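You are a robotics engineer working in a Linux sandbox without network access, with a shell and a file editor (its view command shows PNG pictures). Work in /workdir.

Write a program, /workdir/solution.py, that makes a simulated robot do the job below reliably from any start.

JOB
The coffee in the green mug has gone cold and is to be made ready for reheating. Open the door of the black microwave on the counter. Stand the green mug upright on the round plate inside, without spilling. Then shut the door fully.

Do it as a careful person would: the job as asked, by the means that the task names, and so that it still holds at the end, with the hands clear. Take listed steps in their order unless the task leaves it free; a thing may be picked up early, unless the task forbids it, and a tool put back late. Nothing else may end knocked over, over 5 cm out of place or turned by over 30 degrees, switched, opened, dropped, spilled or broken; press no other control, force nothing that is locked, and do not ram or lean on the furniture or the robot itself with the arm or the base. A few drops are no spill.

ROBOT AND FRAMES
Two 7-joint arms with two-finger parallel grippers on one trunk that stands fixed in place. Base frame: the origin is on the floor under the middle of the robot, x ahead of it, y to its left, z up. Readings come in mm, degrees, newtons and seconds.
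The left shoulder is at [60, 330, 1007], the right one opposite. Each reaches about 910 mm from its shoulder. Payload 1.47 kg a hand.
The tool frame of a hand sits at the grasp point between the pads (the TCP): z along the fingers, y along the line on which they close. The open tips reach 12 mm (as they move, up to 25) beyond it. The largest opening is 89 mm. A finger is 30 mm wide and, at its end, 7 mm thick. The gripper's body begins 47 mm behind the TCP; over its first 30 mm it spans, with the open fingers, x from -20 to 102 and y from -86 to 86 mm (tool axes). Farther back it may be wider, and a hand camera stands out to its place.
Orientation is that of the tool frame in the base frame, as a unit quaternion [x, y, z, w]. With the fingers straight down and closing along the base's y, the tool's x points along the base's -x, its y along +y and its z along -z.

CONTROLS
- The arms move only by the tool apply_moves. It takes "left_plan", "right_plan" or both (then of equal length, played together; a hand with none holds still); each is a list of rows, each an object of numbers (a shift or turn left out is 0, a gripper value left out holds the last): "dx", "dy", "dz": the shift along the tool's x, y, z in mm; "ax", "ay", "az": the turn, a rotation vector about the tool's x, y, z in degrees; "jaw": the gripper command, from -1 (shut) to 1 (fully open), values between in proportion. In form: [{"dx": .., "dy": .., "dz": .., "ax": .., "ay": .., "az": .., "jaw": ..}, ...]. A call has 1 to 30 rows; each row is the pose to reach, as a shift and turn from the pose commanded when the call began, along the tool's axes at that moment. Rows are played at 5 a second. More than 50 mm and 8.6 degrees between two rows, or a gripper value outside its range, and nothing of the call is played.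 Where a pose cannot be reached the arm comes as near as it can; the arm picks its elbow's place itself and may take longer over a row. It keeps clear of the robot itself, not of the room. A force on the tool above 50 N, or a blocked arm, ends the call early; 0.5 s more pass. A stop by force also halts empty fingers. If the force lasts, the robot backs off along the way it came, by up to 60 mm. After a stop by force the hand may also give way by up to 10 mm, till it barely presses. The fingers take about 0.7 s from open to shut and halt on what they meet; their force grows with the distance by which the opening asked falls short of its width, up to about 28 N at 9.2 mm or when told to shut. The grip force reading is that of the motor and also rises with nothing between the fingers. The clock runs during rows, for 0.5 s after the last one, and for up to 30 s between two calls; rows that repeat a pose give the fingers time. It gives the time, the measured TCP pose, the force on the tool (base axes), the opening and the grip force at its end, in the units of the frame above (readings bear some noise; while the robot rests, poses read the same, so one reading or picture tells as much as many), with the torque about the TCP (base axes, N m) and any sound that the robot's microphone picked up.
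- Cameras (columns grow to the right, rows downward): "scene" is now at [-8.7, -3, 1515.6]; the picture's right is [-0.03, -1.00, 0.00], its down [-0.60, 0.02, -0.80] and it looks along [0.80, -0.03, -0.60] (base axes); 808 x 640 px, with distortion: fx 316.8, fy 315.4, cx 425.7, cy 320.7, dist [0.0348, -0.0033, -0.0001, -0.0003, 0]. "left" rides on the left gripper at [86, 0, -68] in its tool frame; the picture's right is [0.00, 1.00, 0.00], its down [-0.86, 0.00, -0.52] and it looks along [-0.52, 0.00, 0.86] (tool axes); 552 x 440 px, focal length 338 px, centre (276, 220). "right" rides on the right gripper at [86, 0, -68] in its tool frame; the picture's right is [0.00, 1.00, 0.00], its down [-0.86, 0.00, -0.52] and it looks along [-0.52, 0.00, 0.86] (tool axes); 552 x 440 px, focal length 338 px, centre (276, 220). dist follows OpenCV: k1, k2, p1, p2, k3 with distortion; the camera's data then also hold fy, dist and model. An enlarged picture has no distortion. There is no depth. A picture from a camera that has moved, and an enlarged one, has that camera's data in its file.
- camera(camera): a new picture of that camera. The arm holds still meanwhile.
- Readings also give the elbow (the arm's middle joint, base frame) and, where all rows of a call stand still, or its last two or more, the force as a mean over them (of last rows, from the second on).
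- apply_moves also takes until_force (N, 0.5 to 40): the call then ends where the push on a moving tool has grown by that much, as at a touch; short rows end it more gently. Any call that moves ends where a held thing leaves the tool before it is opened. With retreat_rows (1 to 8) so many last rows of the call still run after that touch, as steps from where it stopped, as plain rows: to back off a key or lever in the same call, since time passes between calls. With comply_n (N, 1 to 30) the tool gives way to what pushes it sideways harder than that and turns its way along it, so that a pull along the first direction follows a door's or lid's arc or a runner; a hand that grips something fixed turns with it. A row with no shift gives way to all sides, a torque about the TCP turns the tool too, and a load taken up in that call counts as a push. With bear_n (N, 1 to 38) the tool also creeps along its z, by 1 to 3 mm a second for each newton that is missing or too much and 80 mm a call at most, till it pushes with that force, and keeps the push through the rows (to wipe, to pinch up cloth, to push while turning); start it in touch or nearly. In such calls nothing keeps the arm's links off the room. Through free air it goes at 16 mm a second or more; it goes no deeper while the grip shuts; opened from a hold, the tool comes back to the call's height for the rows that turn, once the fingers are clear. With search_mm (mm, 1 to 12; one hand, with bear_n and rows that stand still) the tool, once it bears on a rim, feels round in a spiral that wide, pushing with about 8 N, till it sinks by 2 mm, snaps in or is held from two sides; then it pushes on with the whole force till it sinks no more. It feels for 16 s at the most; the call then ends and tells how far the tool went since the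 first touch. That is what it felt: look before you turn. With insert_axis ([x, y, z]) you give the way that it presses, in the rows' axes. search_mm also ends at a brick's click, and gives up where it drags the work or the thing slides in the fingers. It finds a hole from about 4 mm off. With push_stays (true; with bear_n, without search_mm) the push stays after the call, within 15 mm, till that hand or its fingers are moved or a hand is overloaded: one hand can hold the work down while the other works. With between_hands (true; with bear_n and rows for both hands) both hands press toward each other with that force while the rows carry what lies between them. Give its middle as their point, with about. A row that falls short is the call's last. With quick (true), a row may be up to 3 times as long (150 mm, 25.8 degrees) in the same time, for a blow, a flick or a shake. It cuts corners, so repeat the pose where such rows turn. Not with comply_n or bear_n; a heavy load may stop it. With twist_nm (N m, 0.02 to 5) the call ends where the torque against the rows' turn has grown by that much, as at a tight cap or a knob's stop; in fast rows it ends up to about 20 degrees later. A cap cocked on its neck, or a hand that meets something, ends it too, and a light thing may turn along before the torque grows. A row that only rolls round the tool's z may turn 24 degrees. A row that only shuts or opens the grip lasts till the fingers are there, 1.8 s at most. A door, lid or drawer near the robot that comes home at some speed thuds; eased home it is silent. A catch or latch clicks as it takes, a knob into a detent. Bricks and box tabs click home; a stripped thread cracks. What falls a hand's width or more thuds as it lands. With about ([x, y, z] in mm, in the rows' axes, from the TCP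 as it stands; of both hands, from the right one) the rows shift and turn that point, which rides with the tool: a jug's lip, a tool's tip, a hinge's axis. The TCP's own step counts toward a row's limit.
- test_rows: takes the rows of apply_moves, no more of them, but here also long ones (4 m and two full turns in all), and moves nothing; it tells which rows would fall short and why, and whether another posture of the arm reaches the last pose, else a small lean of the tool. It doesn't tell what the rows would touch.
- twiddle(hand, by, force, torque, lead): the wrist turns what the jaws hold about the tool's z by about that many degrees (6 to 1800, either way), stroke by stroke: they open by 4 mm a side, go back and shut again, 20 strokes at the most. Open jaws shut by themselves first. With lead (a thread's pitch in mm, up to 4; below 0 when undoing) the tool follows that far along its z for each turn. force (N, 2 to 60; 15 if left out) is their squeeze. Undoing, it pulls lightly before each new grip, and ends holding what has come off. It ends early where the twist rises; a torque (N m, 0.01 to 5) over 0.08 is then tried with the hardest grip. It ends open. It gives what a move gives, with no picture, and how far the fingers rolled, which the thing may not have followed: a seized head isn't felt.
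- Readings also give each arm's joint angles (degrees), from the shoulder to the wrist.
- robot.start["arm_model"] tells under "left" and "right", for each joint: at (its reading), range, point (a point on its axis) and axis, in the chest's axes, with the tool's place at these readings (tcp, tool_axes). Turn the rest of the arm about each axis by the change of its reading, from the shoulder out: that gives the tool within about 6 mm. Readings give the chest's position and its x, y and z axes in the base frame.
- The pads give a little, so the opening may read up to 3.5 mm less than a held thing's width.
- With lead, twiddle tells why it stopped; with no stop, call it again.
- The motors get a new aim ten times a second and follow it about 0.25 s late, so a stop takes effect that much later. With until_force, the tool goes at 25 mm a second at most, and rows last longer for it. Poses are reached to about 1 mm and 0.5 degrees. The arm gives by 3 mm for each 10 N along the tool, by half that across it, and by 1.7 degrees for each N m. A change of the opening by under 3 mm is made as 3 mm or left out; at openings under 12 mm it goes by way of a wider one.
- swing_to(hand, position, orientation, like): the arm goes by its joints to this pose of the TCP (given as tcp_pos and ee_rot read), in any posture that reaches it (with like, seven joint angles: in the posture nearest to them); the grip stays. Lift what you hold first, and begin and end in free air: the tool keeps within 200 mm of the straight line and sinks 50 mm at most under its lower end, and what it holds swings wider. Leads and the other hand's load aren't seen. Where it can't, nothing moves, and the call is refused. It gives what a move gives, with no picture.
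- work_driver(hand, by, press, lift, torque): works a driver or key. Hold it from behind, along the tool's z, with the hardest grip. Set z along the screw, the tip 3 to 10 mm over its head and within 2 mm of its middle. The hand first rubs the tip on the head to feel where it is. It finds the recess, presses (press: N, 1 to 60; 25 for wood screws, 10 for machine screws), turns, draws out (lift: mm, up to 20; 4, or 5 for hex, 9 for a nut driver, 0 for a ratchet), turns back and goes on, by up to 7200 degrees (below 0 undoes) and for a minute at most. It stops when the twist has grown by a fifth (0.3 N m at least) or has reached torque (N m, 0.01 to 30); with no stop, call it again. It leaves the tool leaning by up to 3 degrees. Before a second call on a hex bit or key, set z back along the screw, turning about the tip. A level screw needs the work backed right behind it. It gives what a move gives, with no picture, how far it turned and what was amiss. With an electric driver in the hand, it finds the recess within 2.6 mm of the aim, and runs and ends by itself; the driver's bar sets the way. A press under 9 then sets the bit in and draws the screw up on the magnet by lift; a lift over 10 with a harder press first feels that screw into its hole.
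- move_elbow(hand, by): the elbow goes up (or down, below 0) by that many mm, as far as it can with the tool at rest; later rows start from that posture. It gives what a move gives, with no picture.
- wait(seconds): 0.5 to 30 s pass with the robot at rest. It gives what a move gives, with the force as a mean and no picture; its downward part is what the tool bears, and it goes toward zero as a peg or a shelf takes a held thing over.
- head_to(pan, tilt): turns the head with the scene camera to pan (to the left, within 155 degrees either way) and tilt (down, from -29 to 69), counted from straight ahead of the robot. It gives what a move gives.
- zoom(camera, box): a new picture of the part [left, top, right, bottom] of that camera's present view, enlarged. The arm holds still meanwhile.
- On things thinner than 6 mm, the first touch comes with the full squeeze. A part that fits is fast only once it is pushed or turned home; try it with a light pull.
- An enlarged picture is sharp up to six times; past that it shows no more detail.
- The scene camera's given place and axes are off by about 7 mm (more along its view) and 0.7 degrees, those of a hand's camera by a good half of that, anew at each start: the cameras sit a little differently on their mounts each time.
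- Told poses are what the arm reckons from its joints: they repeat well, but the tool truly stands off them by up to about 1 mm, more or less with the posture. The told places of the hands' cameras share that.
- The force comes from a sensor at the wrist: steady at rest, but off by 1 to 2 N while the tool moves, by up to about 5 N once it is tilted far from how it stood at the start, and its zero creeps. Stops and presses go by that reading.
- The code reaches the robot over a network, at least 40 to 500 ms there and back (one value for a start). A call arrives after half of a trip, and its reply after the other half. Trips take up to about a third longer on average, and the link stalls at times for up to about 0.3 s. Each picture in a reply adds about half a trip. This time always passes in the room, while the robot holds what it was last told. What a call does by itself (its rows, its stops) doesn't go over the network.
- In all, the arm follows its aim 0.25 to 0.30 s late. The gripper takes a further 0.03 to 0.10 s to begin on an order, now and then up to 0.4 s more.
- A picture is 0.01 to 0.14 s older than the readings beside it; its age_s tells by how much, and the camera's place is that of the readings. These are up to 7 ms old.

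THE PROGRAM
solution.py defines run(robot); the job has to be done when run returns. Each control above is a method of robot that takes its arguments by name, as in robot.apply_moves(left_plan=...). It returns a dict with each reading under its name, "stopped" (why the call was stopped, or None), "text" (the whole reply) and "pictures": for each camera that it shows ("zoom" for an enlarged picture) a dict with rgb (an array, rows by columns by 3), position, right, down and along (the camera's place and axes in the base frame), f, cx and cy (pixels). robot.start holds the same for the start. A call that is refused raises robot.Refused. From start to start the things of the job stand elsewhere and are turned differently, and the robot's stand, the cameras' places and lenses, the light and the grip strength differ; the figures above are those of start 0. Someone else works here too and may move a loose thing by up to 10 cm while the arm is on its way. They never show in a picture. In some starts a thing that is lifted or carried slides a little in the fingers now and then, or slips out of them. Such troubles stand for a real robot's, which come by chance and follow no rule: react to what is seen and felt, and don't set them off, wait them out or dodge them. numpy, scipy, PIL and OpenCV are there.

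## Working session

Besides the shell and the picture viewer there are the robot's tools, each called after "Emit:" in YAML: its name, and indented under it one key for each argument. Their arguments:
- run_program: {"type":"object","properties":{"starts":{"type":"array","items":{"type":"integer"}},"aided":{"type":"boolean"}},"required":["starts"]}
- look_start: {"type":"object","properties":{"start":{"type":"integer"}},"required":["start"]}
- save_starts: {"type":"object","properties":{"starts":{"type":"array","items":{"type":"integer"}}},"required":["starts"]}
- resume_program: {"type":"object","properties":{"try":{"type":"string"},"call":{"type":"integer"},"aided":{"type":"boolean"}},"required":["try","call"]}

Start 0 reads:
t: 0.0
left_tcp_pos: [377.9, 103.6, 1179.0]
left_ee_rot: [-0.001, 1.0, 0.0, 0.0]
left_ft_force: [0.0, 0.0, 0.0]
left_moment: [0.0, 0.0, 0.0]
left_grip_width: 88.8
left_grip_force: 0.1
left_joint angles: [48.0, -13.4, -10.2, 95.6, -2.3, 97.6, -142.2]
left_elbow: [55.0, 349.0, 1304.1]
right_tcp_pos: [311.9, -236.7, 1222.2]
right_ee_rot: [0.0, 1.0, 0.0, 0.0]
right_ft_force: [0.0, 0.0, 0.0]
right_moment: [0.0, 0.0, 0.0]
right_grip_width: 88.8
right_grip_force: 0.1
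right_joint angles: [68.4, -37.1, -24.4, 101.4, -15.6, 112.4, -137.6]
right_elbow: [29.1, -467.0, 1268.9]
chest position: [-0.2, 0.2, 1007.2]
chest axes: [[1.0, -0.0002, 0.0], [0.0002, 1.0, 0.0], [0.0, 0.0, 1.0]]
head pan, tilt: [-1.8, 37.2]
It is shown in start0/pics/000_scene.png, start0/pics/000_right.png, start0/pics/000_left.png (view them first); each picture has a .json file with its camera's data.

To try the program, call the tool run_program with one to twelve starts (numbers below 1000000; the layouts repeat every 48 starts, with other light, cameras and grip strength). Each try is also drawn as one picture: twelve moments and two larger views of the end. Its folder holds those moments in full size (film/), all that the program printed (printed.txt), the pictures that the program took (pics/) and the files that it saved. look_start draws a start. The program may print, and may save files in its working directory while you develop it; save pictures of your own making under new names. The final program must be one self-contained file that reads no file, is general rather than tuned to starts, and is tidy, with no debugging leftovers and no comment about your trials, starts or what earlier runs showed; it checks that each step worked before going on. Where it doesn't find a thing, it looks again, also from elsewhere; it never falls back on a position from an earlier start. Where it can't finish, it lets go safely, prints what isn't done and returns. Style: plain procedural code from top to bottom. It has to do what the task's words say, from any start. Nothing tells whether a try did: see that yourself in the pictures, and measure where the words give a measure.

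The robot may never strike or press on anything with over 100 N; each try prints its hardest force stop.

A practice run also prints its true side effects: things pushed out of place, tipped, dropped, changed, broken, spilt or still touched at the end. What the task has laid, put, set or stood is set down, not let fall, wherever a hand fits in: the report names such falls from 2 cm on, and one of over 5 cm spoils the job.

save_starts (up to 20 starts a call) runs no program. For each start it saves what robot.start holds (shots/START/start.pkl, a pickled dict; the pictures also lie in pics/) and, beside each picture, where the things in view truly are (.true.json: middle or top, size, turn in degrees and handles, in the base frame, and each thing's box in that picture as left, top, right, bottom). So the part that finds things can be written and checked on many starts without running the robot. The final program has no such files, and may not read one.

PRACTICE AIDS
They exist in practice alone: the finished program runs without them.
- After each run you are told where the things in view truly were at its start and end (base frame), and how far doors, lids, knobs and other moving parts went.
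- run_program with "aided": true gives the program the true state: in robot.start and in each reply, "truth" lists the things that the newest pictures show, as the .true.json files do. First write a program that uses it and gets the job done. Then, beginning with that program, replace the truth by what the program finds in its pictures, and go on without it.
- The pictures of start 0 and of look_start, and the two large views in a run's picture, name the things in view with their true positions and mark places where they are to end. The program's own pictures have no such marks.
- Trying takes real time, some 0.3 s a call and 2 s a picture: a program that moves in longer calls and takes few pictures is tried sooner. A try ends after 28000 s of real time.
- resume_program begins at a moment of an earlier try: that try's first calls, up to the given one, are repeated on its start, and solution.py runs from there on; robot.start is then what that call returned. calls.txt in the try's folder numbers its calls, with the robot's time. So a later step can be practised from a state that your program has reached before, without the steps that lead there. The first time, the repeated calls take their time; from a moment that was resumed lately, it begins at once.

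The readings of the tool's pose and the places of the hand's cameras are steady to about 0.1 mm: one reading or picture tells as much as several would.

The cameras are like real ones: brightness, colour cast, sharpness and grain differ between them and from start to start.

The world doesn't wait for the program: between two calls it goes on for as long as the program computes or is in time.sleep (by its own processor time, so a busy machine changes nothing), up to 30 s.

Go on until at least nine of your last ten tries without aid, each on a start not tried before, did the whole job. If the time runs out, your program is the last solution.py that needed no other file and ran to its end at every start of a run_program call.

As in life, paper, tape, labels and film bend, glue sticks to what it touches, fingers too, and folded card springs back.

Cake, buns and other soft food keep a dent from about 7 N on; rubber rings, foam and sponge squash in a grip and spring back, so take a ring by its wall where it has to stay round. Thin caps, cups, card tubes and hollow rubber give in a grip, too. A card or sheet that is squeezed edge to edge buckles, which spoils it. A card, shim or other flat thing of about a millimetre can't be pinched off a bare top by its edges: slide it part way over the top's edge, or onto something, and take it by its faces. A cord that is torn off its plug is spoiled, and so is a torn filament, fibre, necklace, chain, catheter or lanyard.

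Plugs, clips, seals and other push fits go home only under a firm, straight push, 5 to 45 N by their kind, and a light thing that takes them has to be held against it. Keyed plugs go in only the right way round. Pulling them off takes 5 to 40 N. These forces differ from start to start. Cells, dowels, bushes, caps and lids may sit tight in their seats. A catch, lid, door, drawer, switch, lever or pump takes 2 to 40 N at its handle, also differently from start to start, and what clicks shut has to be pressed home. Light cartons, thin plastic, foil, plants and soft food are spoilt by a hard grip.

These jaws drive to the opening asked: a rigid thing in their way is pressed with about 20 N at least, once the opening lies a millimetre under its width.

```bash
cd /workdir; ls -laR . | head -50; cat start0/pics/*.json; nproc; free -g; python3 -c "import cv2, scipy, numpy, sys; print(cv2.__version__, scipy.__version__, numpy.__version__, sys.version)"; pip list 2>/dev/null | head -50
```

```text
.:
total 16
drwxr-xr-x  4 agent agent 4096 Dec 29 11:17 .
drwxr-xr-x 22 root  root  4096 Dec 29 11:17 ..
drwxr-xr-x  2 agent agent 4096 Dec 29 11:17 pics
drwxr-xr-x  3 agent agent 4096 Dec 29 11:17 start0

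./pics:
total 8
drwxr-xr-x 2 agent agent 4096 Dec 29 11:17 .
drwxr-xr-x 4 agent agent 4096 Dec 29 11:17 ..

./start0:
total 12
drwxr-xr-x 3 agent agent 4096 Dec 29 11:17 .
drwxr-xr-x 4 agent agent 4096 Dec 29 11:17 ..
drwxr-xr-x 2 agent agent 4096 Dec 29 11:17 pics

./start0/pics:
total 1260
drwxr-xr-x 2 agent agent   4096 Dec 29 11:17 .
drwxr-xr-x 3 agent agent   4096 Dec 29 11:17 ..
-rw-r--r-- 1 agent agent    194 Jan  1  1970 000_left.json
-rw-r--r-- 1 agent agent 310653 Jan  1  1970 000_left.png
-rw-r--r-- 1 agent agent    194 Jan  1  1970 000_right.json
-rw-r--r-- 1 agent agent 286296 Jan  1  1970 000_right.png
-rw-r--r-- 1 agent agent    274 Jan  1  1970 000_scene.json
-rw-r--r-- 1 agent agent 667773 Jan  1  1970 000_scene.png
{"position": [291.8, 103.7, 1246.3], "right": [-0.0005, 1.0, -0.0027], "down": [0.8563, 0.0019, 0.5165], "along": [0.5165, -0.002, -0.8563], "f": 338.0, "cx": 276.0, "cy": 220.0, "age_s": 0.026}{"position": [224.9, -235.8, 1290.0], "right": [0.0007, 1.0, -0.002], "down": [0.8562, 0.0005, 0.5165], "along": [0.5165, -0.0022, -0.8562], "f": 338.0, "cx": 276.0, "cy": 220.0, "age_s": 0.039}{"position": [-8.7, -3.0, 1515.6], "right": [-0.0316, -0.9995, 0.0], "down": [-0.6036, 0.0191, -0.7971], "along": [0.7967, -0.0252, -0.6039], "f": 316.8, "cx": 425.7, "cy": 320.7, "fy": 315.4, "dist": [0.0348, -0.0033, -0.0001, -0.0003, 0], "model": "radial", "age_s": 0.03}2
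               total        used        free      shared  buff/cache   available
Mem:               3           0           3           0           0           3
Swap:              0           0           0
4.12.0 1.16.1 2.3.5 3.13.15 (main, Aug  5 2026, 12:25:43) [GCC 15.3.0]
```

View /workdir/start0/pics/000_scene.png

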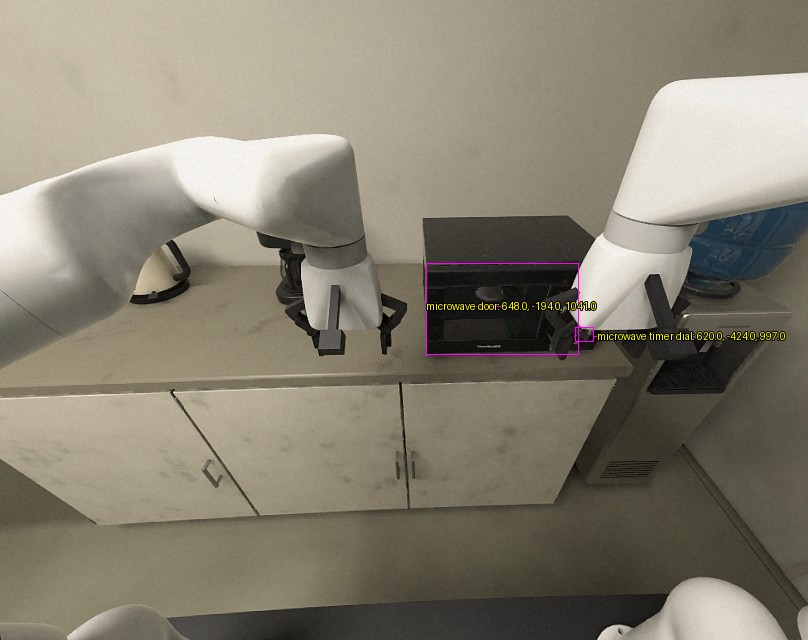

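View /workdir/start0/pics/000_right.png

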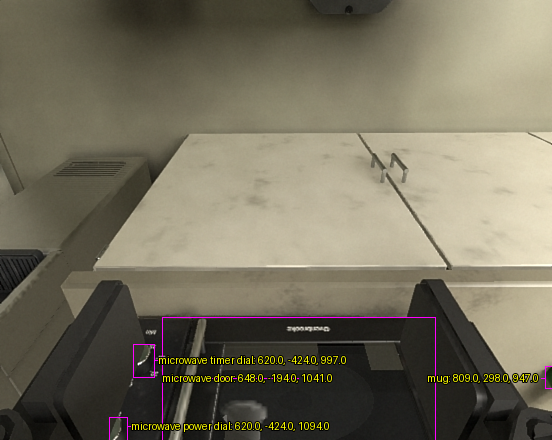

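View /workdir/start0/pics/000_left.png

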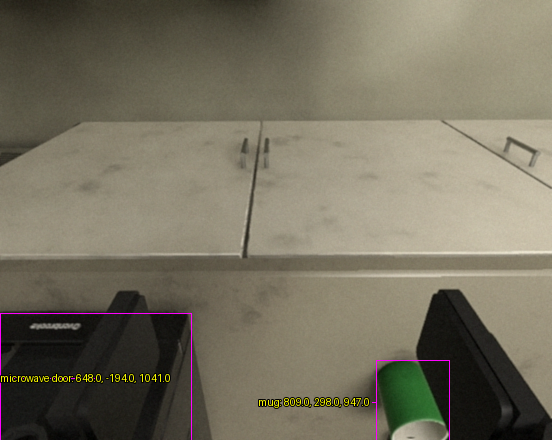

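Emit:
save_starts:
  starts: [0,1,2,3,4,5,6,7,8,9,10,11,12,13,14,15,16,17,18,19]

```text
shots/0: start.pkl, pics/000_scene.true.json, pics/000_right.true.json, pics/000_left.true.json
shots/1: start.pkl, pics/000_scene.true.json, pics/000_right.true.json, pics/000_left.true.json
shots/2: start.pkl, pics/000_scene.true.json, pics/000_right.true.json, pics/000_left.true.json
shots/3: start.pkl, pics/000_scene.true.json, pics/000_right.true.json, pics/000_left.true.json
shots/4: start.pkl, pics/000_scene.true.json, pics/000_right.true.json, pics/000_left.true.json
shots/5: start.pkl, pics/000_scene.true.json, pics/000_right.true.json, pics/000_left.true.json
shots/6: start.pkl, pics/000_scene.true.json, pics/000_right.true.json, pics/000_left.true.json
shots/7: start.pkl, pics/000_scene.true.json, pics/000_right.true.json, pics/000_left.true.json
shots/8: start.pkl, pics/000_scene.true.json, pics/000_right.true.json, pics/000_left.true.json
shots/9: start.pkl, pics/000_scene.true.json, pics/000_right.true.json, pics/000_left.true.json
shots/10: start.pkl, pics/000_scene.true.json, pics/000_right.true.json, pics/000_left.true.json
shots/11: start.pkl, pics/000_scene.true.json, pics/000_right.true.json, pics/000_left.true.json
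shots/12: start.pkl, pics/000_scene.true.json, pics/000_right.true.json, pics/000_left.true.json
shots/13: start.pkl, pics/000_scene.true.json, pics/000_right.true.json, pics/000_left.true.json
shots/14: start.pkl, pics/000_scene.true.json, pics/000_right.true.json, pics/000_left.true.json
shots/15: start.pkl, pics/000_scene.true.json, pics/000_right.true.json, pics/000_left.true.json
shots/16: start.pkl, pics/000_scene.true.json, pics/000_right.true.json, pics/000_left.true.json
shots/17: start.pkl, pics/000_scene.true.json, pics/000_right.true.json, pics/000_left.true.json
shots/18: start.pkl, pics/000_scene.true.json, pics/000_right.true.json, pics/000_left.true.json
shots/19: start.pkl, pics/000_scene.true.json, pics/000_right.true.json, pics/000_left.true.json
```

```bash
cd /workdir; ls shots/0 shots/0/pics; cat shots/0/pics/*.true.json; python3 -c "
import pickle, pprint
s=pickle.load(open('shots/0/start.pkl','rb'))
for k,v in s.items():
    if k=='pictures':
        for kk,vv in v.items(): print(kk,{a:(b if a!='rgb' else b.shape) for a,b in vv.items()})
    else: print(k, ':', v)
"
```

```text
shots/0:
pics
start.pkl

shots/0/pics:
000_left.json
000_left.png
000_left.true.json
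000_right.json
000_right.png
000_right.true.json
000_scene.json
000_scene.png
000_scene.true.json
{"time_s": 0.0, "things": [{"name": "microwave door", "centre": [648.0, -194.0, 1041.0], "handles": [[596.0, -339.0, 1041.0]], "moves": "turns", "axis": [0.0, 0.0, -1.0], "pivot": [634.0, -22.0, 1035.0], "now": 0.0, "shut_open": [0.0, 100.0], "box": [0, 313, 191, 440]}, {"name": "mug", "centre": [809.0, 298.0, 947.0], "size": [116.0, 78.0, 95.0], "yaw": -2.0, "tilt": 0, "foot_top_z": [900.0, 995.0], "handles": [[863.0, 296.0, 955.0]], "box": [376, 360, 449, 440]}, {"name": "microwave power dial", "centre": [620.0, -424.0, 1094.0], "handles": [[620.0, -424.0, 1094.0]], "moves": "turns", "axis": [1.0, 0.0, 0.0], "pivot": [634.0, -424.0, 1094.0], "now": 180.0, "shut_open": [0.0, 180.0]}, {"name": "microwave timer dial", "centre": [620.0, -424.0, 997.0], "handles": [[620.0, -424.0, 997.0]], "moves": "turns", "axis": [1.0, 0.0, 0.0], "pivot": [634.0, -424.0, 997.0], "now": 0.0, "shut_open": [0.0, 300.0]}]}{"time_s": 0.0, "things": [{"name": "microwave door", "centre": [648.0, -194.0, 1041.0], "handles": [[596.0, -339.0, 1041.0]], "moves": "turns", "axis": [0.0, 0.0, -1.0], "pivot": [634.0, -22.0, 1035.0], "now": 0.0, "shut_open": [0.0, 100.0], "box": [162, 317, 435, 440]}, {"name": "mug", "centre": [809.0, 298.0, 947.0], "size": [116.0, 78.0, 95.0], "yaw": -2.0, "tilt": 0, "foot_top_z": [900.0, 995.0], "handles": [[863.0, 296.0, 955.0]], "box": [545, 366, 552, 388]}, {"name": "microwave power dial", "centre": [620.0, -424.0, 1094.0], "handles": [[620.0, -424.0, 1094.0]], "moves": "turns", "axis": [1.0, 0.0, 0.0], "pivot": [634.0, -424.0, 1094.0], "now": 180.0, "shut_open": [0.0, 180.0], "box": [109, 417, 127, 440]}, {"name": "microwave timer dial", "centre": [620.0, -424.0, 997.0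], "handles": [[620.0, -424.0, 997.0]], "moves": "turns", "axis": [1.0, 0.0, 0.0], "pivot": [634.0, -424.0, 997.0], "now": 0.0, "shut_open": [0.0, 300.0], "box": [133, 344, 154, 377]}]}{"time_s": 0.0, "things": [{"name": "microwave door", "centre": [648.0, -194.0, 1041.0], "handles": [[596.0, -339.0, 1041.0]], "moves": "turns", "axis": [0.0, 0.0, -1.0], "pivot": [634.0, -22.0, 1035.0], "now": 0.0, "shut_open": [0.0, 100.0], "box": [426, 263, 578, 354]}, {"name": "mug", "centre": [809.0, 298.0, 947.0], "size": [116.0, 78.0, 95.0], "yaw": -2.0, "tilt": 0, "foot_top_z": [900.0, 995.0], "handles": [[863.0, 296.0, 955.0]]}, {"name": "microwave power dial", "centre": [620.0, -424.0, 1094.0], "handles": [[620.0, -424.0, 1094.0]], "moves": "turns", "axis": [1.0, 0.0, 0.0], "pivot": [634.0, -424.0, 1094.0], "now": 180.0, "shut_open": [0.0, 180.0]}, {"name": "microwave timer dial", "centre": [620.0, -424.0, 997.0], "handles": [[620.0, -424.0, 997.0]], "moves": "turns", "axis": [1.0, 0.0, 0.0], "pivot": [634.0, -424.0, 997.0], "now": 0.0, "shut_open": [0.0, 300.0], "box": [575, 327, 593, 341]}]}stopped : None
text : t: 0.0
left_tcp_pos: [377.9, 103.6, 1179.0]
left_ee_rot: [-0.001, 1.0, 0.0, 0.0]
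left_ft_force: [0.0, 0.0, 0.0]
left_moment: [0.0, 0.0, 0.0]
left_grip_width: 88.8
left_grip_force: 0.1
left_joint angles: [48.0, -13.4, -10.2, 95.6, -2.3, 97.6, -142.2]
left_elbow: [55.0, 349.0, 1304.1]
right_tcp_pos: [311.9, -236.7, 1222.2]
right_ee_rot: [0.0, 1.0, 0.0, 0.0]
right_ft_force: [0.0, 0.0, 0.0]
right_moment: [0.0, 0.0, 0.0]
right_grip_width: 88.8
right_grip_force: 0.1
right_joint angles: [68.4, -37.1, -24.4, 101.4, -15.6, 112.4, -137.6]
right_elbow: [29.1, -467.0, 1268.9]
chest position: [-0.2, 0.2, 1007.2]
chest axes: [[1.0, -0.0002, 0.0], [0.0002, 1.0, 0.0], [0.0, 0.0, 1.0]]
head pan, tilt: [-1.8, 37.2]
t : 0.0
left_tcp_pos : [377.9, 103.6, 1179.0]
left_ee_rot : [-0.001, 1.0, 0.0, 0.0]
left_ft_force : [0.0, 0.0, 0.0]
left_moment : [0.0, 0.0, 0.0]
left_grip_width : 88.8
left_grip_force : 0.1
left_joint angles : [48.0, -13.4, -10.2, 95.6, -2.3, 97.6, -142.2]
left_elbow : [55.0, 349.0, 1304.1]
right_tcp_pos : [311.9, -236.7, 1222.2]
right_ee_rot : [0.0, 1.0, 0.0, 0.0]
right_ft_force : [0.0, 0.0, 0.0]
right_moment : [0.0, 0.0, 0.0]
right_grip_width : 88.8
right_grip_force : 0.1
right_joint angles : [68.4, -37.1, -24.4, 101.4, -15.6, 112.4, -137.6]
right_elbow : [29.1, -467.0, 1268.9]
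chest position : [-0.2, 0.2, 1007.2]
chest axes : [[1.0, -0.0002, 0.0], [0.0002, 1.0, 0.0], [0.0, 0.0, 1.0]]
head pan, tilt : [-1.8, 37.2]
scene {'position': array([  -8.7,   -3. , 1515.6]), 'right': array([-0.0316, -0.9995,  0.    ]), 'down': array([-0.6036,  0.0191, -0.7971]), 'along': array([ 0.7967, -0.0252, -0.6039]), 'f': 316.8, 'cx': 425.7, 'cy': 320.7, 'fy': 315.4, 'dist': array([ 0.0348, -0.0033, -0.0001, -0.0003,  0.    ]), 'model': 'radial', 'age_s': 0.03, 'rgb': (640, 808, 3)}
right {'position': array([ 224.9, -235.8, 1290. ]), 'right': array([ 7.e-04,  1.e+00, -2.e-03]), 'down': array([8.562e-01, 5.000e-04, 5.165e-01]), 'along': array([ 0.5165, -0.0022, -0.8562]), 'f': 338.0, 'cx': 276.0, 'cy': 220.0, 'age_s': 0.039, 'rgb': (440, 552, 3)}
left {'position': array([ 291.8,  103.7, 1246.3]), 'right': array([-5.0e-04,  1.0e+00, -2.7e-03]), 'down': array([0.8563, 0.0019, 0.5165]), 'along': array([ 0.5165, -0.002 , -0.8563]), 'f': 338.0, 'cx': 276.0, 'cy': 220.0, 'age_s': 0.026, 'rgb': (440, 552, 3)}
arm_model : {'left': {'at': [47.99, -13.38, -10.22, 95.59, -2.34, 97.58, -142.21], 'range': [[-175.0, 175.0], [-116.0, 118.0], [-175.0, 175.0], [-3.0, 181.0], [-175.0, 175.0], [-95.0, 178.0], [-175.0, 175.0]], 'point': [[60.0, 330.0, 0.0], [60.0, 330.0, 0.0], [14.6, 380.4, 285.0], [55.2, 349.3, 297.0], [317.6, 150.3, 419.0], [317.6, 150.3, 419.0], [377.7, 103.8, 321.9]], 'axis': [[0.0, 0.0, -1.0], [0.743, 0.6693, 0.0], [0.1549, -0.172, -0.9728], [0.6157, 0.7869, -0.0411], [-0.784, 0.6065, -0.1319], [0.6119, 0.7909, -0.0006], [0.0004, 0.0004, 1.0]], 'slides': [False, False, False, False, False, False, False], 'tcp': [377.6, 103.7, 172.1], 'tool_axes': [[-1.0, -0.0011, 0.0004], [-0.0011, 1.0, -0.0004], [-0.0004, -0.0004, -1.0]]}, 'right': {'at': [68.37, -37.14, -24.41,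 101.44, -15.61, 112.36, -137.58], 'range': [[-175.0, 175.0], [-116.0, 118.0], [-175.0, 175.0], [-3.0, 181.0], [-175.0, 175.0], [-95.0, 178.0], [-175.0, 175.0]], 'point': [[60.0, -330.0, 0.0], [60.0, -330.0, 0.0], [-5.2, -494.4, 233.6], [29.0, -467.0, 262.4], [256.0, -288.1, 461.9], [256.0, -288.1, 461.9], [312.1, -236.7, 364.9]], 'axis': [[0.0, 0.0, 1.0], [-0.9296, 0.3685, 0.0], [-0.2225, -0.5612, 0.7972], [-0.7251, 0.6418, 0.2495], [0.6828, 0.6235, 0.3808], [-0.6745, 0.7383, 0.0006], [-0.0002, 0.0007, -1.0]], 'slides': [False, False, False, False, False, False, False], 'tcp': [312.1, -236.6, 215.1], 'tool_axes': [[-1.0, 0.0, 0.0002], [0.0, 1.0, 0.0007], [-0.0002, 0.0007, -1.0]]}}
```

Emit:
save_starts:
  starts: [20,21,22,23,24,25,26,27,28,29,30,31,32,33,34,35,36,37,38,39]

```text
shots/20: start.pkl, pics/000_scene.true.json, pics/000_right.true.json, pics/000_left.true.json
shots/21: start.pkl, pics/000_scene.true.json, pics/000_right.true.json, pics/000_left.true.json
shots/22: start.pkl, pics/000_scene.true.json, pics/000_right.true.json, pics/000_left.true.json
shots/23: start.pkl, pics/000_scene.true.json, pics/000_right.true.json, pics/000_left.true.json
shots/24: start.pkl, pics/000_scene.true.json, pics/000_right.true.json, pics/000_left.true.json
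shots/25: start.pkl, pics/000_scene.true.json, pics/000_right.true.json, pics/000_left.true.json
shots/26: start.pkl, pics/000_scene.true.json, pics/000_right.true.json, pics/000_left.true.json
shots/27: start.pkl, pics/000_scene.true.json, pics/000_right.true.json, pics/000_left.true.json
shots/28: start.pkl, pics/000_scene.true.json, pics/000_right.true.json, pics/000_left.true.json
shots/29: start.pkl, pics/000_scene.true.json, pics/000_right.true.json, pics/000_left.true.json
shots/30: start.pkl, pics/000_scene.true.json, pics/000_right.true.json, pics/000_left.true.json
shots/31: start.pkl, pics/000_scene.true.json, pics/000_right.true.json, pics/000_left.true.json
shots/32: start.pkl, pics/000_scene.true.json, pics/000_right.true.json, pics/000_left.true.json
shots/33: start.pkl, pics/000_scene.true.json, pics/000_right.true.json, pics/000_left.true.json
shots/34: start.pkl, pics/000_scene.true.json, pics/000_right.true.json, pics/000_left.true.json
shots/35: start.pkl, pics/000_scene.true.json, pics/000_right.true.json, pics/000_left.true.json
shots/36: start.pkl, pics/000_scene.true.json, pics/000_right.true.json, pics/000_left.true.json
shots/37: start.pkl, pics/000_scene.true.json, pics/000_right.true.json, pics/000_left.true.json
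shots/38: start.pkl, pics/000_scene.true.json, pics/000_right.true.json, pics/000_left.true.json
shots/39: start.pkl, pics/000_scene.true.json, pics/000_right.true.json, pics/000_left.true.json
```

Emit:
save_starts:
  starts: [40,41,42,43,44,45,46,47]

```text
shots/40: start.pkl, pics/000_scene.true.json, pics/000_right.true.json, pics/000_left.true.json
shots/41: start.pkl, pics/000_scene.true.json, pics/000_right.true.json, pics/000_left.true.json
shots/42: start.pkl, pics/000_scene.true.json, pics/000_right.true.json, pics/000_left.true.json
shots/43: start.pkl, pics/000_scene.true.json, pics/000_right.true.json, pics/000_left.true.json
shots/44: start.pkl, pics/000_scene.true.json, pics/000_right.true.json, pics/000_left.true.json
shots/45: start.pkl, pics/000_scene.true.json, pics/000_right.true.json, pics/000_left.true.json
shots/46: start.pkl, pics/000_scene.true.json, pics/000_right.true.json, pics/000_left.true.json
shots/47: start.pkl, pics/000_scene.true.json, pics/000_right.true.json, pics/000_left.true.json
```

```bash
cd /workdir; mkdir -p dev; cat > dev/table.py <<'E'
import json, pickle, numpy as np, glob, os
for s in range(48):
    if not os.path.exists(f'shots/{s}'): continue
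    th={}
    for c in ('scene','left','right'):
        for t in json.load(open(f'shots/{s}/pics/000_{c}.true.json'))['things']:
            th[t['name']]=t
    st=pickle.load(open(f'shots/{s}/start.pkl','rb'))
    d=th.get('microwave door'); m=th.get('mug'); td=th.get('microwave timer dial')
    o=f'{s:2d} '
    if d:
        p=np.array(d['pivot']);h=np.array(d['handles'][0])
        o+=f"piv {d['pivot']} h {d['handles'][0]} r {np.linalg.norm((h-p)[:2]):.0f} ax {d['axis'][2]} now {d['now']} "
    if td: o+=f"yaw {np.degrees(np.arctan2(td['axis'][1],td['axis'][0])):.1f} "
    if m: o+=f"| mug {m['centre']} sz {m['size']} yaw {m['yaw']} z {m['foot_top_z']} "
    o+=str([k for k in th if k not in('microwave door','mug','microwave timer dial','microwave power dial')])
    print(o)
E
python3 dev/table.py
```

```text
 0 piv [634.0, -22.0, 1035.0] h [596.0, -339.0, 1041.0] r 319 ax -1.0 now 0.0 yaw 0.0 | mug [809.0, 298.0, 947.0] sz [116.0, 78.0, 95.0] yaw -2.0 z [900.0, 995.0] []
 1 piv [684.0, 28.0, 1035.0] h [646.0, -289.0, 1041.0] r 319 ax -1.0 now 0.0 | mug [772.0, 402.0, 947.0] sz [116.0, 78.0, 95.0] yaw 105.0 z [900.0, 995.0] []
 2 piv [534.0, 28.0, 1035.0] h [496.0, -289.0, 1041.0] r 319 ax -1.0 now 0.0 yaw 0.0 | mug [671.0, 155.0, 947.0] sz [116.0, 78.0, 95.0] yaw -30.0 z [900.0, 995.0] []
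 3 piv [584.0, 78.0, 1035.0] h [546.0, -239.0, 1041.0] r 319 ax -1.0 now 0.0 yaw 0.0 | mug [650.0, 310.0, 947.0] sz [116.0, 78.0, 95.0] yaw 12.0 z [900.0, 995.0] []
 4 piv [534.0, 128.0, 1035.0] h [496.0, -189.0, 1041.0] r 319 ax -1.0 now 0.0 yaw 0.0 | mug [674.0, 430.0, 947.0] sz [116.0, 78.0, 95.0] yaw 1.0 z [900.0, 995.0] []
 5 piv [684.0, 28.0, 1035.0] h [646.0, -289.0, 1041.0] r 319 ax -1.0 now 0.0 yaw 0.0 | mug [823.0, 94.0, 947.0] sz [116.0, 78.0, 95.0] yaw -41.0 z [900.0, 995.0] []
 6 piv [534.0, 78.0, 1035.0] h [496.0, -239.0, 1041.0] r 319 ax -1.0 now 0.0 yaw 0.0 | mug [564.0, 370.0, 947.0] sz [116.0, 78.0, 95.0] yaw 151.0 z [900.0, 995.0] ['microwave turntable']
 7 piv [534.0, 78.0, 1035.0] h [496.0, -239.0, 1041.0] r 319 ax -1.0 now 0.0 yaw 0.0 | mug [567.0, 179.0, 947.0] sz [116.0, 78.0, 95.0] yaw 55.0 z [900.0, 995.0] ['microwave turntable']
 8 piv [534.0, 128.0, 1035.0] h [496.0, -189.0, 1041.0] r 319 ax -1.0 now 0.0 yaw 0.0 | mug [532.0, 209.0, 947.0] sz [116.0, 78.0, 95.0] yaw -127.0 z [900.0, 995.0] []
 9 piv [584.0, 28.0, 1035.0] h [546.0, -289.0, 1041.0] r 319 ax -1.0 now 0.0 | mug [622.0, 219.0, 947.0] sz [116.0, 78.0, 95.0] yaw -136.0 z [900.0, 995.0] []
10 piv [584.0, 28.0, 1035.0] h [546.0, -289.0, 1041.0] r 319 ax -1.0 now 0.0 yaw 0.0 | mug [611.0, 389.0, 947.0] sz [116.0, 78.0, 95.0] yaw -91.0 z [900.0, 995.0] []
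11 piv [534.0, 78.0, 1035.0] h [496.0, -239.0, 1041.0] r 319 ax -1.0 now 0.0 yaw 0.0 | mug [584.0, 314.0, 947.0] sz [116.0, 78.0, 95.0] yaw 122.0 z [900.0, 995.0] ['microwave turntable']
12 piv [584.0, 28.0, 1035.0] h [546.0, -289.0, 1041.0] r 319 ax -1.0 now 0.0 yaw 0.0 | mug [676.0, 208.0, 947.0] sz [116.0, 78.0, 95.0] yaw 108.0 z [900.0, 995.0] []
13 piv [534.0, 78.0, 1035.0] h [496.0, -239.0, 1041.0] r 319 ax -1.0 now 0.0 yaw 0.0 | mug [665.0, 290.0, 947.0] sz [116.0, 78.0, 95.0] yaw -157.0 z [900.0, 995.0] []
14 piv [534.0, 28.0, 1035.0] h [496.0, -289.0, 1041.0] r 319 ax -1.0 now 0.0 yaw 0.0 | mug [659.0, 333.0, 947.0] sz [116.0, 78.0, 95.0] yaw 18.0 z [900.0, 995.0] []
15 piv [534.0, 78.0, 1035.0] h [496.0, -239.0, 1041.0] r 319 ax -1.0 now 0.0 yaw 0.0 | mug [660.0, 203.0, 947.0] sz [116.0, 78.0, 95.0] yaw -83.0 z [900.0, 995.0] ['microwave turntable']
16 piv [584.0, 128.0, 1035.0] h [546.0, -189.0, 1041.0] r 319 ax -1.0 now 0.0 yaw 0.0 | mug [579.0, 634.0, 947.0] sz [116.0, 78.0, 95.0] yaw -110.0 z [900.0, 995.0] []
17 piv [534.0, 78.0, 1035.0] h [496.0, -239.0, 1041.0] r 319 ax -1.0 now 0.0 yaw 0.0 | mug [679.0, 317.0, 947.0] sz [116.0, 78.0, 95.0] yaw 31.0 z [900.0, 995.0] ['microwave plate']
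18 piv [534.0, 128.0, 1035.0] h [496.0, -189.0, 1041.0] r 319 ax -1.0 now 0.0 yaw 0.0 | mug [547.0, 396.0, 947.0] sz [116.0, 78.0, 95.0] yaw -100.0 z [900.0, 995.0] ['microwave plate', 'microwave turntable']
19 piv [584.0, 128.0, 1035.0] h [546.0, -189.0, 1041.0] r 319 ax -1.0 now 0.0 yaw 0.0 | mug [723.0, 253.0, 947.0] sz [116.0, 78.0, 95.0] yaw 101.0 z [900.0, 995.0] []
20 piv [534.0, 128.0, 1035.0] h [496.0, -189.0, 1041.0] r 319 ax -1.0 now 0.0 yaw 0.0 | mug [636.0, 234.0, 947.0] sz [116.0, 78.0, 95.0] yaw 155.0 z [900.0, 995.0] []
21 piv [534.0, 78.0, 1035.0] h [496.0, -239.0, 1041.0] r 319 ax -1.0 now 0.0 yaw 0.0 | mug [637.0, 213.0, 947.0] sz [116.0, 78.0, 95.0] yaw 123.0 z [900.0, 995.0] ['microwave turntable']
22 piv [534.0, 78.0, 1035.0] h [496.0, -239.0, 1041.0] r 319 ax -1.0 now 0.0 yaw 0.0 | mug [647.0, 305.0, 947.0] sz [116.0, 78.0, 95.0] yaw 86.0 z [900.0, 995.0] ['microwave turntable']
23 piv [534.0, 128.0, 1035.0] h [496.0, -189.0, 1041.0] r 319 ax -1.0 now 0.0 yaw 0.0 | mug [565.0, 549.0, 947.0] sz [116.0, 78.0, 95.0] yaw -46.0 z [900.0, 995.0] []
24 piv [534.0, 28.0, 1035.0] h [496.0, -289.0, 1041.0] r 319 ax -1.0 now 0.0 yaw 0.0 | mug [710.0, 265.0, 947.0] sz [116.0, 78.0, 95.0] yaw 75.0 z [900.0, 995.0] []
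25 piv [534.0, 78.0, 1035.0] h [496.0, -239.0, 1041.0] r 319 ax -1.0 now 0.0 yaw 0.0 | mug [526.0, 199.0, 947.0] sz [116.0, 78.0, 95.0] yaw -3.0 z [900.0, 995.0] ['microwave turntable']
26 piv [534.0, 78.0, 1035.0] h [496.0, -239.0, 1041.0] r 319 ax -1.0 now 0.0 yaw 0.0 | mug [534.0, 203.0, 947.0] sz [116.0, 78.0, 95.0] yaw -88.0 z [900.0, 995.0] ['microwave turntable']
27 piv [534.0, 78.0, 1035.0] h [496.0, -239.0, 1041.0] r 319 ax -1.0 now 0.0 yaw 0.0 | mug [638.0, 618.0, 947.0] sz [116.0, 78.0, 95.0] yaw 81.0 z [900.0, 995.0] ['microwave turntable']
28 piv [534.0, 78.0, 1035.0] h [496.0, -239.0, 1041.0] r 319 ax -1.0 now 0.0 yaw 0.0 | mug [567.0, 145.0, 947.0] sz [116.0, 78.0, 95.0] yaw -152.0 z [900.0, 995.0] []
29 piv [534.0, 78.0, 1035.0] h [496.0, -239.0, 1041.0] r 319 ax -1.0 now 0.0 yaw 0.0 | mug [574.0, 258.0, 947.0] sz [116.0, 78.0, 95.0] yaw -144.0 z [900.0, 995.0] ['microwave plate']
30 piv [534.0, 78.0, 1035.0] h [496.0, -239.0, 1041.0] r 319 ax -1.0 now 0.0 yaw 0.0 | mug [685.0, 227.0, 947.0] sz [116.0, 78.0, 95.0] yaw 166.0 z [900.0, 995.0] []
31 piv [534.0, 128.0, 1035.0] h [496.0, -189.0, 1041.0] r 319 ax -1.0 now 0.0 yaw 0.0 | mug [574.0, 323.0, 947.0] sz [116.0, 78.0, 95.0] yaw -163.0 z [900.0, 995.0] ['microwave plate']
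32 piv [584.0, 128.0, 1035.0] h [546.0, -189.0, 1041.0] r 319 ax -1.0 now 0.0 yaw 0.0 | mug [691.0, 273.0, 947.0] sz [116.0, 78.0, 95.0] yaw 120.0 z [900.0, 995.0] []
33 piv [534.0, 78.0, 1035.0] h [496.0, -239.0, 1041.0] r 319 ax -1.0 now 0.0 yaw 0.0 | mug [691.0, 350.0, 947.0] sz [116.0, 78.0, 95.0] yaw 91.0 z [900.0, 995.0] []
34 piv [534.0, 128.0, 1035.0] h [496.0, -189.0, 1041.0] r 319 ax -1.0 now 0.0 yaw 0.0 | mug [658.0, 418.0, 947.0] sz [116.0, 78.0, 95.0] yaw 21.0 z [900.0, 995.0] ['microwave plate', 'microwave turntable']
35 piv [534.0, 78.0, 1035.0] h [496.0, -239.0, 1041.0] r 319 ax -1.0 now 0.0 yaw 0.0 | mug [592.0, 220.0, 947.0] sz [116.0, 78.0, 95.0] yaw 159.0 z [900.0, 995.0] []
36 piv [534.0, 78.0, 1035.0] h [496.0, -239.0, 1041.0] r 319 ax -1.0 now 0.0 yaw 0.0 | mug [686.0, 465.0, 947.0] sz [116.0, 78.0, 95.0] yaw 155.0 z [900.0, 995.0] ['microwave turntable']
37 piv [584.0, 78.0, 1035.0] h [546.0, -239.0, 1041.0] r 319 ax -1.0 now 0.0 yaw 0.0 | mug [593.0, 146.0, 947.0] sz [116.0, 78.0, 95.0] yaw 122.0 z [900.0, 995.0] ['microwave plate']
38 piv [534.0, 78.0, 1035.0] h [496.0, -239.0, 1041.0] r 319 ax -1.0 now 0.0 yaw 0.0 | mug [620.0, 289.0, 947.0] sz [116.0, 78.0, 95.0] yaw -158.0 z [900.0, 995.0] ['microwave plate', 'microwave turntable']
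39 piv [534.0, 28.0, 1035.0] h [496.0, -289.0, 1041.0] r 319 ax -1.0 now 0.0 yaw 0.0 | mug [635.0, 265.0, 947.0] sz [116.0, 78.0, 95.0] yaw -91.0 z [900.0, 995.0] []
40 piv [534.0, 78.0, 1035.0] h [496.0, -239.0, 1041.0] r 319 ax -1.0 now 0.0 yaw 0.0 | mug [622.0, 250.0, 947.0] sz [116.0, 78.0, 95.0] yaw -73.0 z [900.0, 995.0] ['microwave plate', 'microwave turntable']
41 piv [634.0, 78.0, 1035.0] h [596.0, -239.0, 1041.0] r 319 ax -1.0 now 0.0 | mug [666.0, 215.0, 947.0] sz [116.0, 78.0, 95.0] yaw -114.0 z [900.0, 995.0] []
42 piv [634.0, 78.0, 1035.0] h [596.0, -239.0, 1041.0] r 319 ax -1.0 now 0.0 yaw 0.0 | mug [699.0, 138.0, 947.0] sz [116.0, 78.0, 95.0] yaw 9.0 z [900.0, 995.0] []
43 piv [584.0, 128.0, 1035.0] h [546.0, -189.0, 1041.0] r 319 ax -1.0 now 0.0 yaw 0.0 | mug [601.0, 197.0, 947.0] sz [116.0, 78.0, 95.0] yaw -116.0 z [900.0, 995.0] []
44 piv [534.0, 28.0, 1035.0] h [496.0, -289.0, 1041.0] r 319 ax -1.0 now 0.0 yaw 0.0 | mug [676.0, 315.0, 947.0] sz [116.0, 78.0, 95.0] yaw 139.0 z [900.0, 995.0] []
45 piv [534.0, 28.0, 1035.0] h [496.0, -289.0, 1041.0] r 319 ax -1.0 now 0.0 yaw 0.0 | mug [632.0, 327.0, 947.0] sz [116.0, 78.0, 95.0] yaw 38.0 z [900.0, 995.0] []
46 piv [584.0, 128.0, 1035.0] h [546.0, -189.0, 1041.0] r 319 ax -1.0 now 0.0 yaw 0.0 | mug [720.0, 330.0, 947.0] sz [116.0, 78.0, 95.0] yaw 177.0 z [900.0, 995.0] []
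47 piv [584.0, 28.0, 1035.0] h [546.0, -289.0, 1041.0] r 319 ax -1.0 now 0.0 yaw 0.0 | mug [621.0, 331.0, 947.0] sz [116.0, 78.0, 95.0] yaw -179.0 z [900.0, 995.0] []
```

```bash
cd /workdir; cat > dev/mont.py <<'E'
import sys, cv2, numpy as np
def mont(files, out, cols, w=None, labels=None):
    ims=[cv2.imread(f) if isinstance(f,str) else f for f in files]
    if w is None: w=ims[0].shape[1]
    h=int(ims[0].shape[0]*w/ims[0].shape[1])
    rows=(len(ims)+cols-1)//cols
    M=np.zeros((rows*h,cols*w,3),np.uint8)
    for i,im in enumerate(ims):
        im=cv2.resize(im,(w,h),interpolation=cv2.INTER_AREA)
        lab=labels[i] if labels else (files[i][-34:] if isinstance(files[i],str) else str(i))
        cv2.putText(im,lab,(3,14),0,0.45,(0,255,255),1)
        M[i//cols*h:(i//cols+1)*h,i%cols*w:(i%cols+1)*w]=im
    cv2.imwrite(out,M)
if __name__=='__main__':
    mont(sys.argv[4:],sys.argv[1],int(sys.argv[2]),int(sys.argv[3]))
E
python3 dev/mont.py dev/m1.png 3 600 $(for i in 1 2 3 4 5 6 7 8 9; do echo shots/$i/pics/000_scene.png; done)
python3 - <<'E'
import json
for s in (18,34,38,40):
  for c in ('scene','left','right'):
    for t in json.load(open(f'/workdir/shots/{s}/pics/000_{c}.true.json'))['things']:
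        if 'plate' in t['name'] or 'turnt' in t['name']: print(s,c,t)
E
```

```text
18 scene {'name': 'microwave plate', 'top': [713.0, -53.0, 952.0], 'size': [197.0, 197.0], 'yaw': -90.0}
18 scene {'name': 'microwave turntable', 'centre': [713.0, -53.0, 948.0], 'moves': 'turns', 'axis': [0.0, 0.0, 1.0], 'pivot': [713.0, -53.0, 940.0], 'now': 0.0, 'shut_open': [0.0, 90.0], 'box': [443, 263, 570, 329]}
18 left {'name': 'microwave plate', 'top': [713.0, -53.0, 952.0], 'size': [197.0, 197.0], 'yaw': -90.0}
18 left {'name': 'microwave turntable', 'centre': [713.0, -53.0, 948.0], 'moves': 'turns', 'axis': [0.0, 0.0, 1.0], 'pivot': [713.0, -53.0, 940.0], 'now': 0.0, 'shut_open': [0.0, 90.0], 'box': [40, 296, 196, 406]}
18 right {'name': 'microwave plate', 'top': [713.0, -53.0, 952.0], 'size': [197.0, 197.0], 'yaw': -90.0}
18 right {'name': 'microwave turntable', 'centre': [713.0, -53.0, 948.0], 'moves': 'turns', 'axis': [0.0, 0.0, 1.0], 'pivot': [713.0, -53.0, 940.0], 'now': 0.0, 'shut_open': [0.0, 90.0], 'box': [201, 269, 381, 364]}
34 scene {'name': 'microwave plate', 'top': [713.0, -53.0, 952.0], 'size': [197.0, 197.0], 'yaw': -90.0}
34 scene {'name': 'microwave turntable', 'centre': [713.0, -53.0, 948.0], 'moves': 'turns', 'axis': [0.0, 0.0, 1.0], 'pivot': [713.0, -53.0, 940.0], 'now': 0.0, 'shut_open': [0.0, 90.0], 'box': [463, 317, 558, 367]}
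34 left {'name': 'microwave plate', 'top': [713.0, -53.0, 952.0], 'size': [197.0, 197.0], 'yaw': -90.0}
34 left {'name': 'microwave turntable', 'centre': [713.0, -53.0, 948.0], 'moves': 'turns', 'axis': [0.0, 0.0, 1.0], 'pivot': [713.0, -53.0, 940.0], 'now': 0.0, 'shut_open': [0.0, 90.0], 'box': [29, 292, 166, 380]}
34 right {'name': 'microwave plate', 'top': [713.0, -53.0, 952.0], 'size': [197.0, 197.0], 'yaw': -90.0}
34 right {'name': 'microwave turntable', 'centre': [713.0, -53.0, 948.0], 'moves': 'turns', 'axis': [0.0, 0.0, 1.0], 'pivot': [713.0, -53.0, 940.0], 'now': 0.0, 'shut_open': [0.0, 90.0], 'box': [234, 301, 407, 422]}
38 scene {'name': 'microwave plate', 'top': [713.0, -103.0, 952.0], 'size': [197.0, 197.0], 'yaw': -90.0}
38 scene {'name': 'microwave turntable', 'centre': [713.0, -103.0, 948.0], 'moves': 'turns', 'axis': [0.0, 0.0, 1.0], 'pivot': [713.0, -103.0, 940.0], 'now': 0.0, 'shut_open': [0.0, 90.0], 'box': [409, 209, 506, 261]}
38 left {'name': 'microwave plate', 'top': [713.0, -103.0, 952.0], 'size': [197.0, 197.0], 'yaw': -90.0}
38 left {'name': 'microwave turntable', 'centre': [713.0, -103.0, 948.0], 'moves': 'turns', 'axis': [0.0, 0.0, 1.0], 'pivot': [713.0, -103.0, 940.0], 'now': 0.0, 'shut_open': [0.0, 90.0], 'box': [27, 267, 155, 347]}
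38 right {'name': 'microwave plate', 'top': [713.0, -103.0, 952.0], 'size': [197.0, 197.0], 'yaw': -90.0}
38 right {'name': 'microwave turntable', 'centre': [713.0, -103.0, 948.0], 'moves': 'turns', 'axis': [0.0, 0.0, 1.0], 'pivot': [713.0, -103.0, 940.0], 'now': 0.0, 'shut_open': [0.0, 90.0], 'box': [222, 292, 402, 407]}
40 scene {'name': 'microwave plate', 'top': [713.0, -102.0, 952.0], 'size': [197.0, 197.0], 'yaw': -90.0}
40 scene {'name': 'microwave turntable', 'centre': [713.0, -102.0, 948.0], 'moves': 'turns', 'axis': [0.0, 0.0, 1.0], 'pivot': [713.0, -102.0, 940.0], 'now': 0.0, 'shut_open': [0.0, 90.0], 'box': [401, 241, 501, 289]}
40 left {'name': 'microwave plate', 'top': [713.0, -102.0, 952.0], 'size': [197.0, 197.0], 'yaw': -90.0}
40 left {'name': 'microwave turntable', 'centre': [713.0, -102.0, 948.0], 'moves': 'turns', 'axis': [0.0, 0.0, 1.0], 'pivot': [713.0, -102.0, 940.0], 'now': 0.0, 'shut_open': [0.0, 90.0], 'box': [71, 299, 213, 389]}
40 right {'name': 'microwave plate', 'top': [713.0, -102.0, 952.0], 'size': [197.0, 197.0], 'yaw': -90.0}
40 right {'name': 'microwave turntable', 'centre': [713.0, -102.0, 948.0], 'moves': 'turns', 'axis': [0.0, 0.0, 1.0], 'pivot': [713.0, -102.0, 940.0], 'now': 0.0, 'shut_open': [0.0, 90.0], 'box': [225, 303, 395, 420]}
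```

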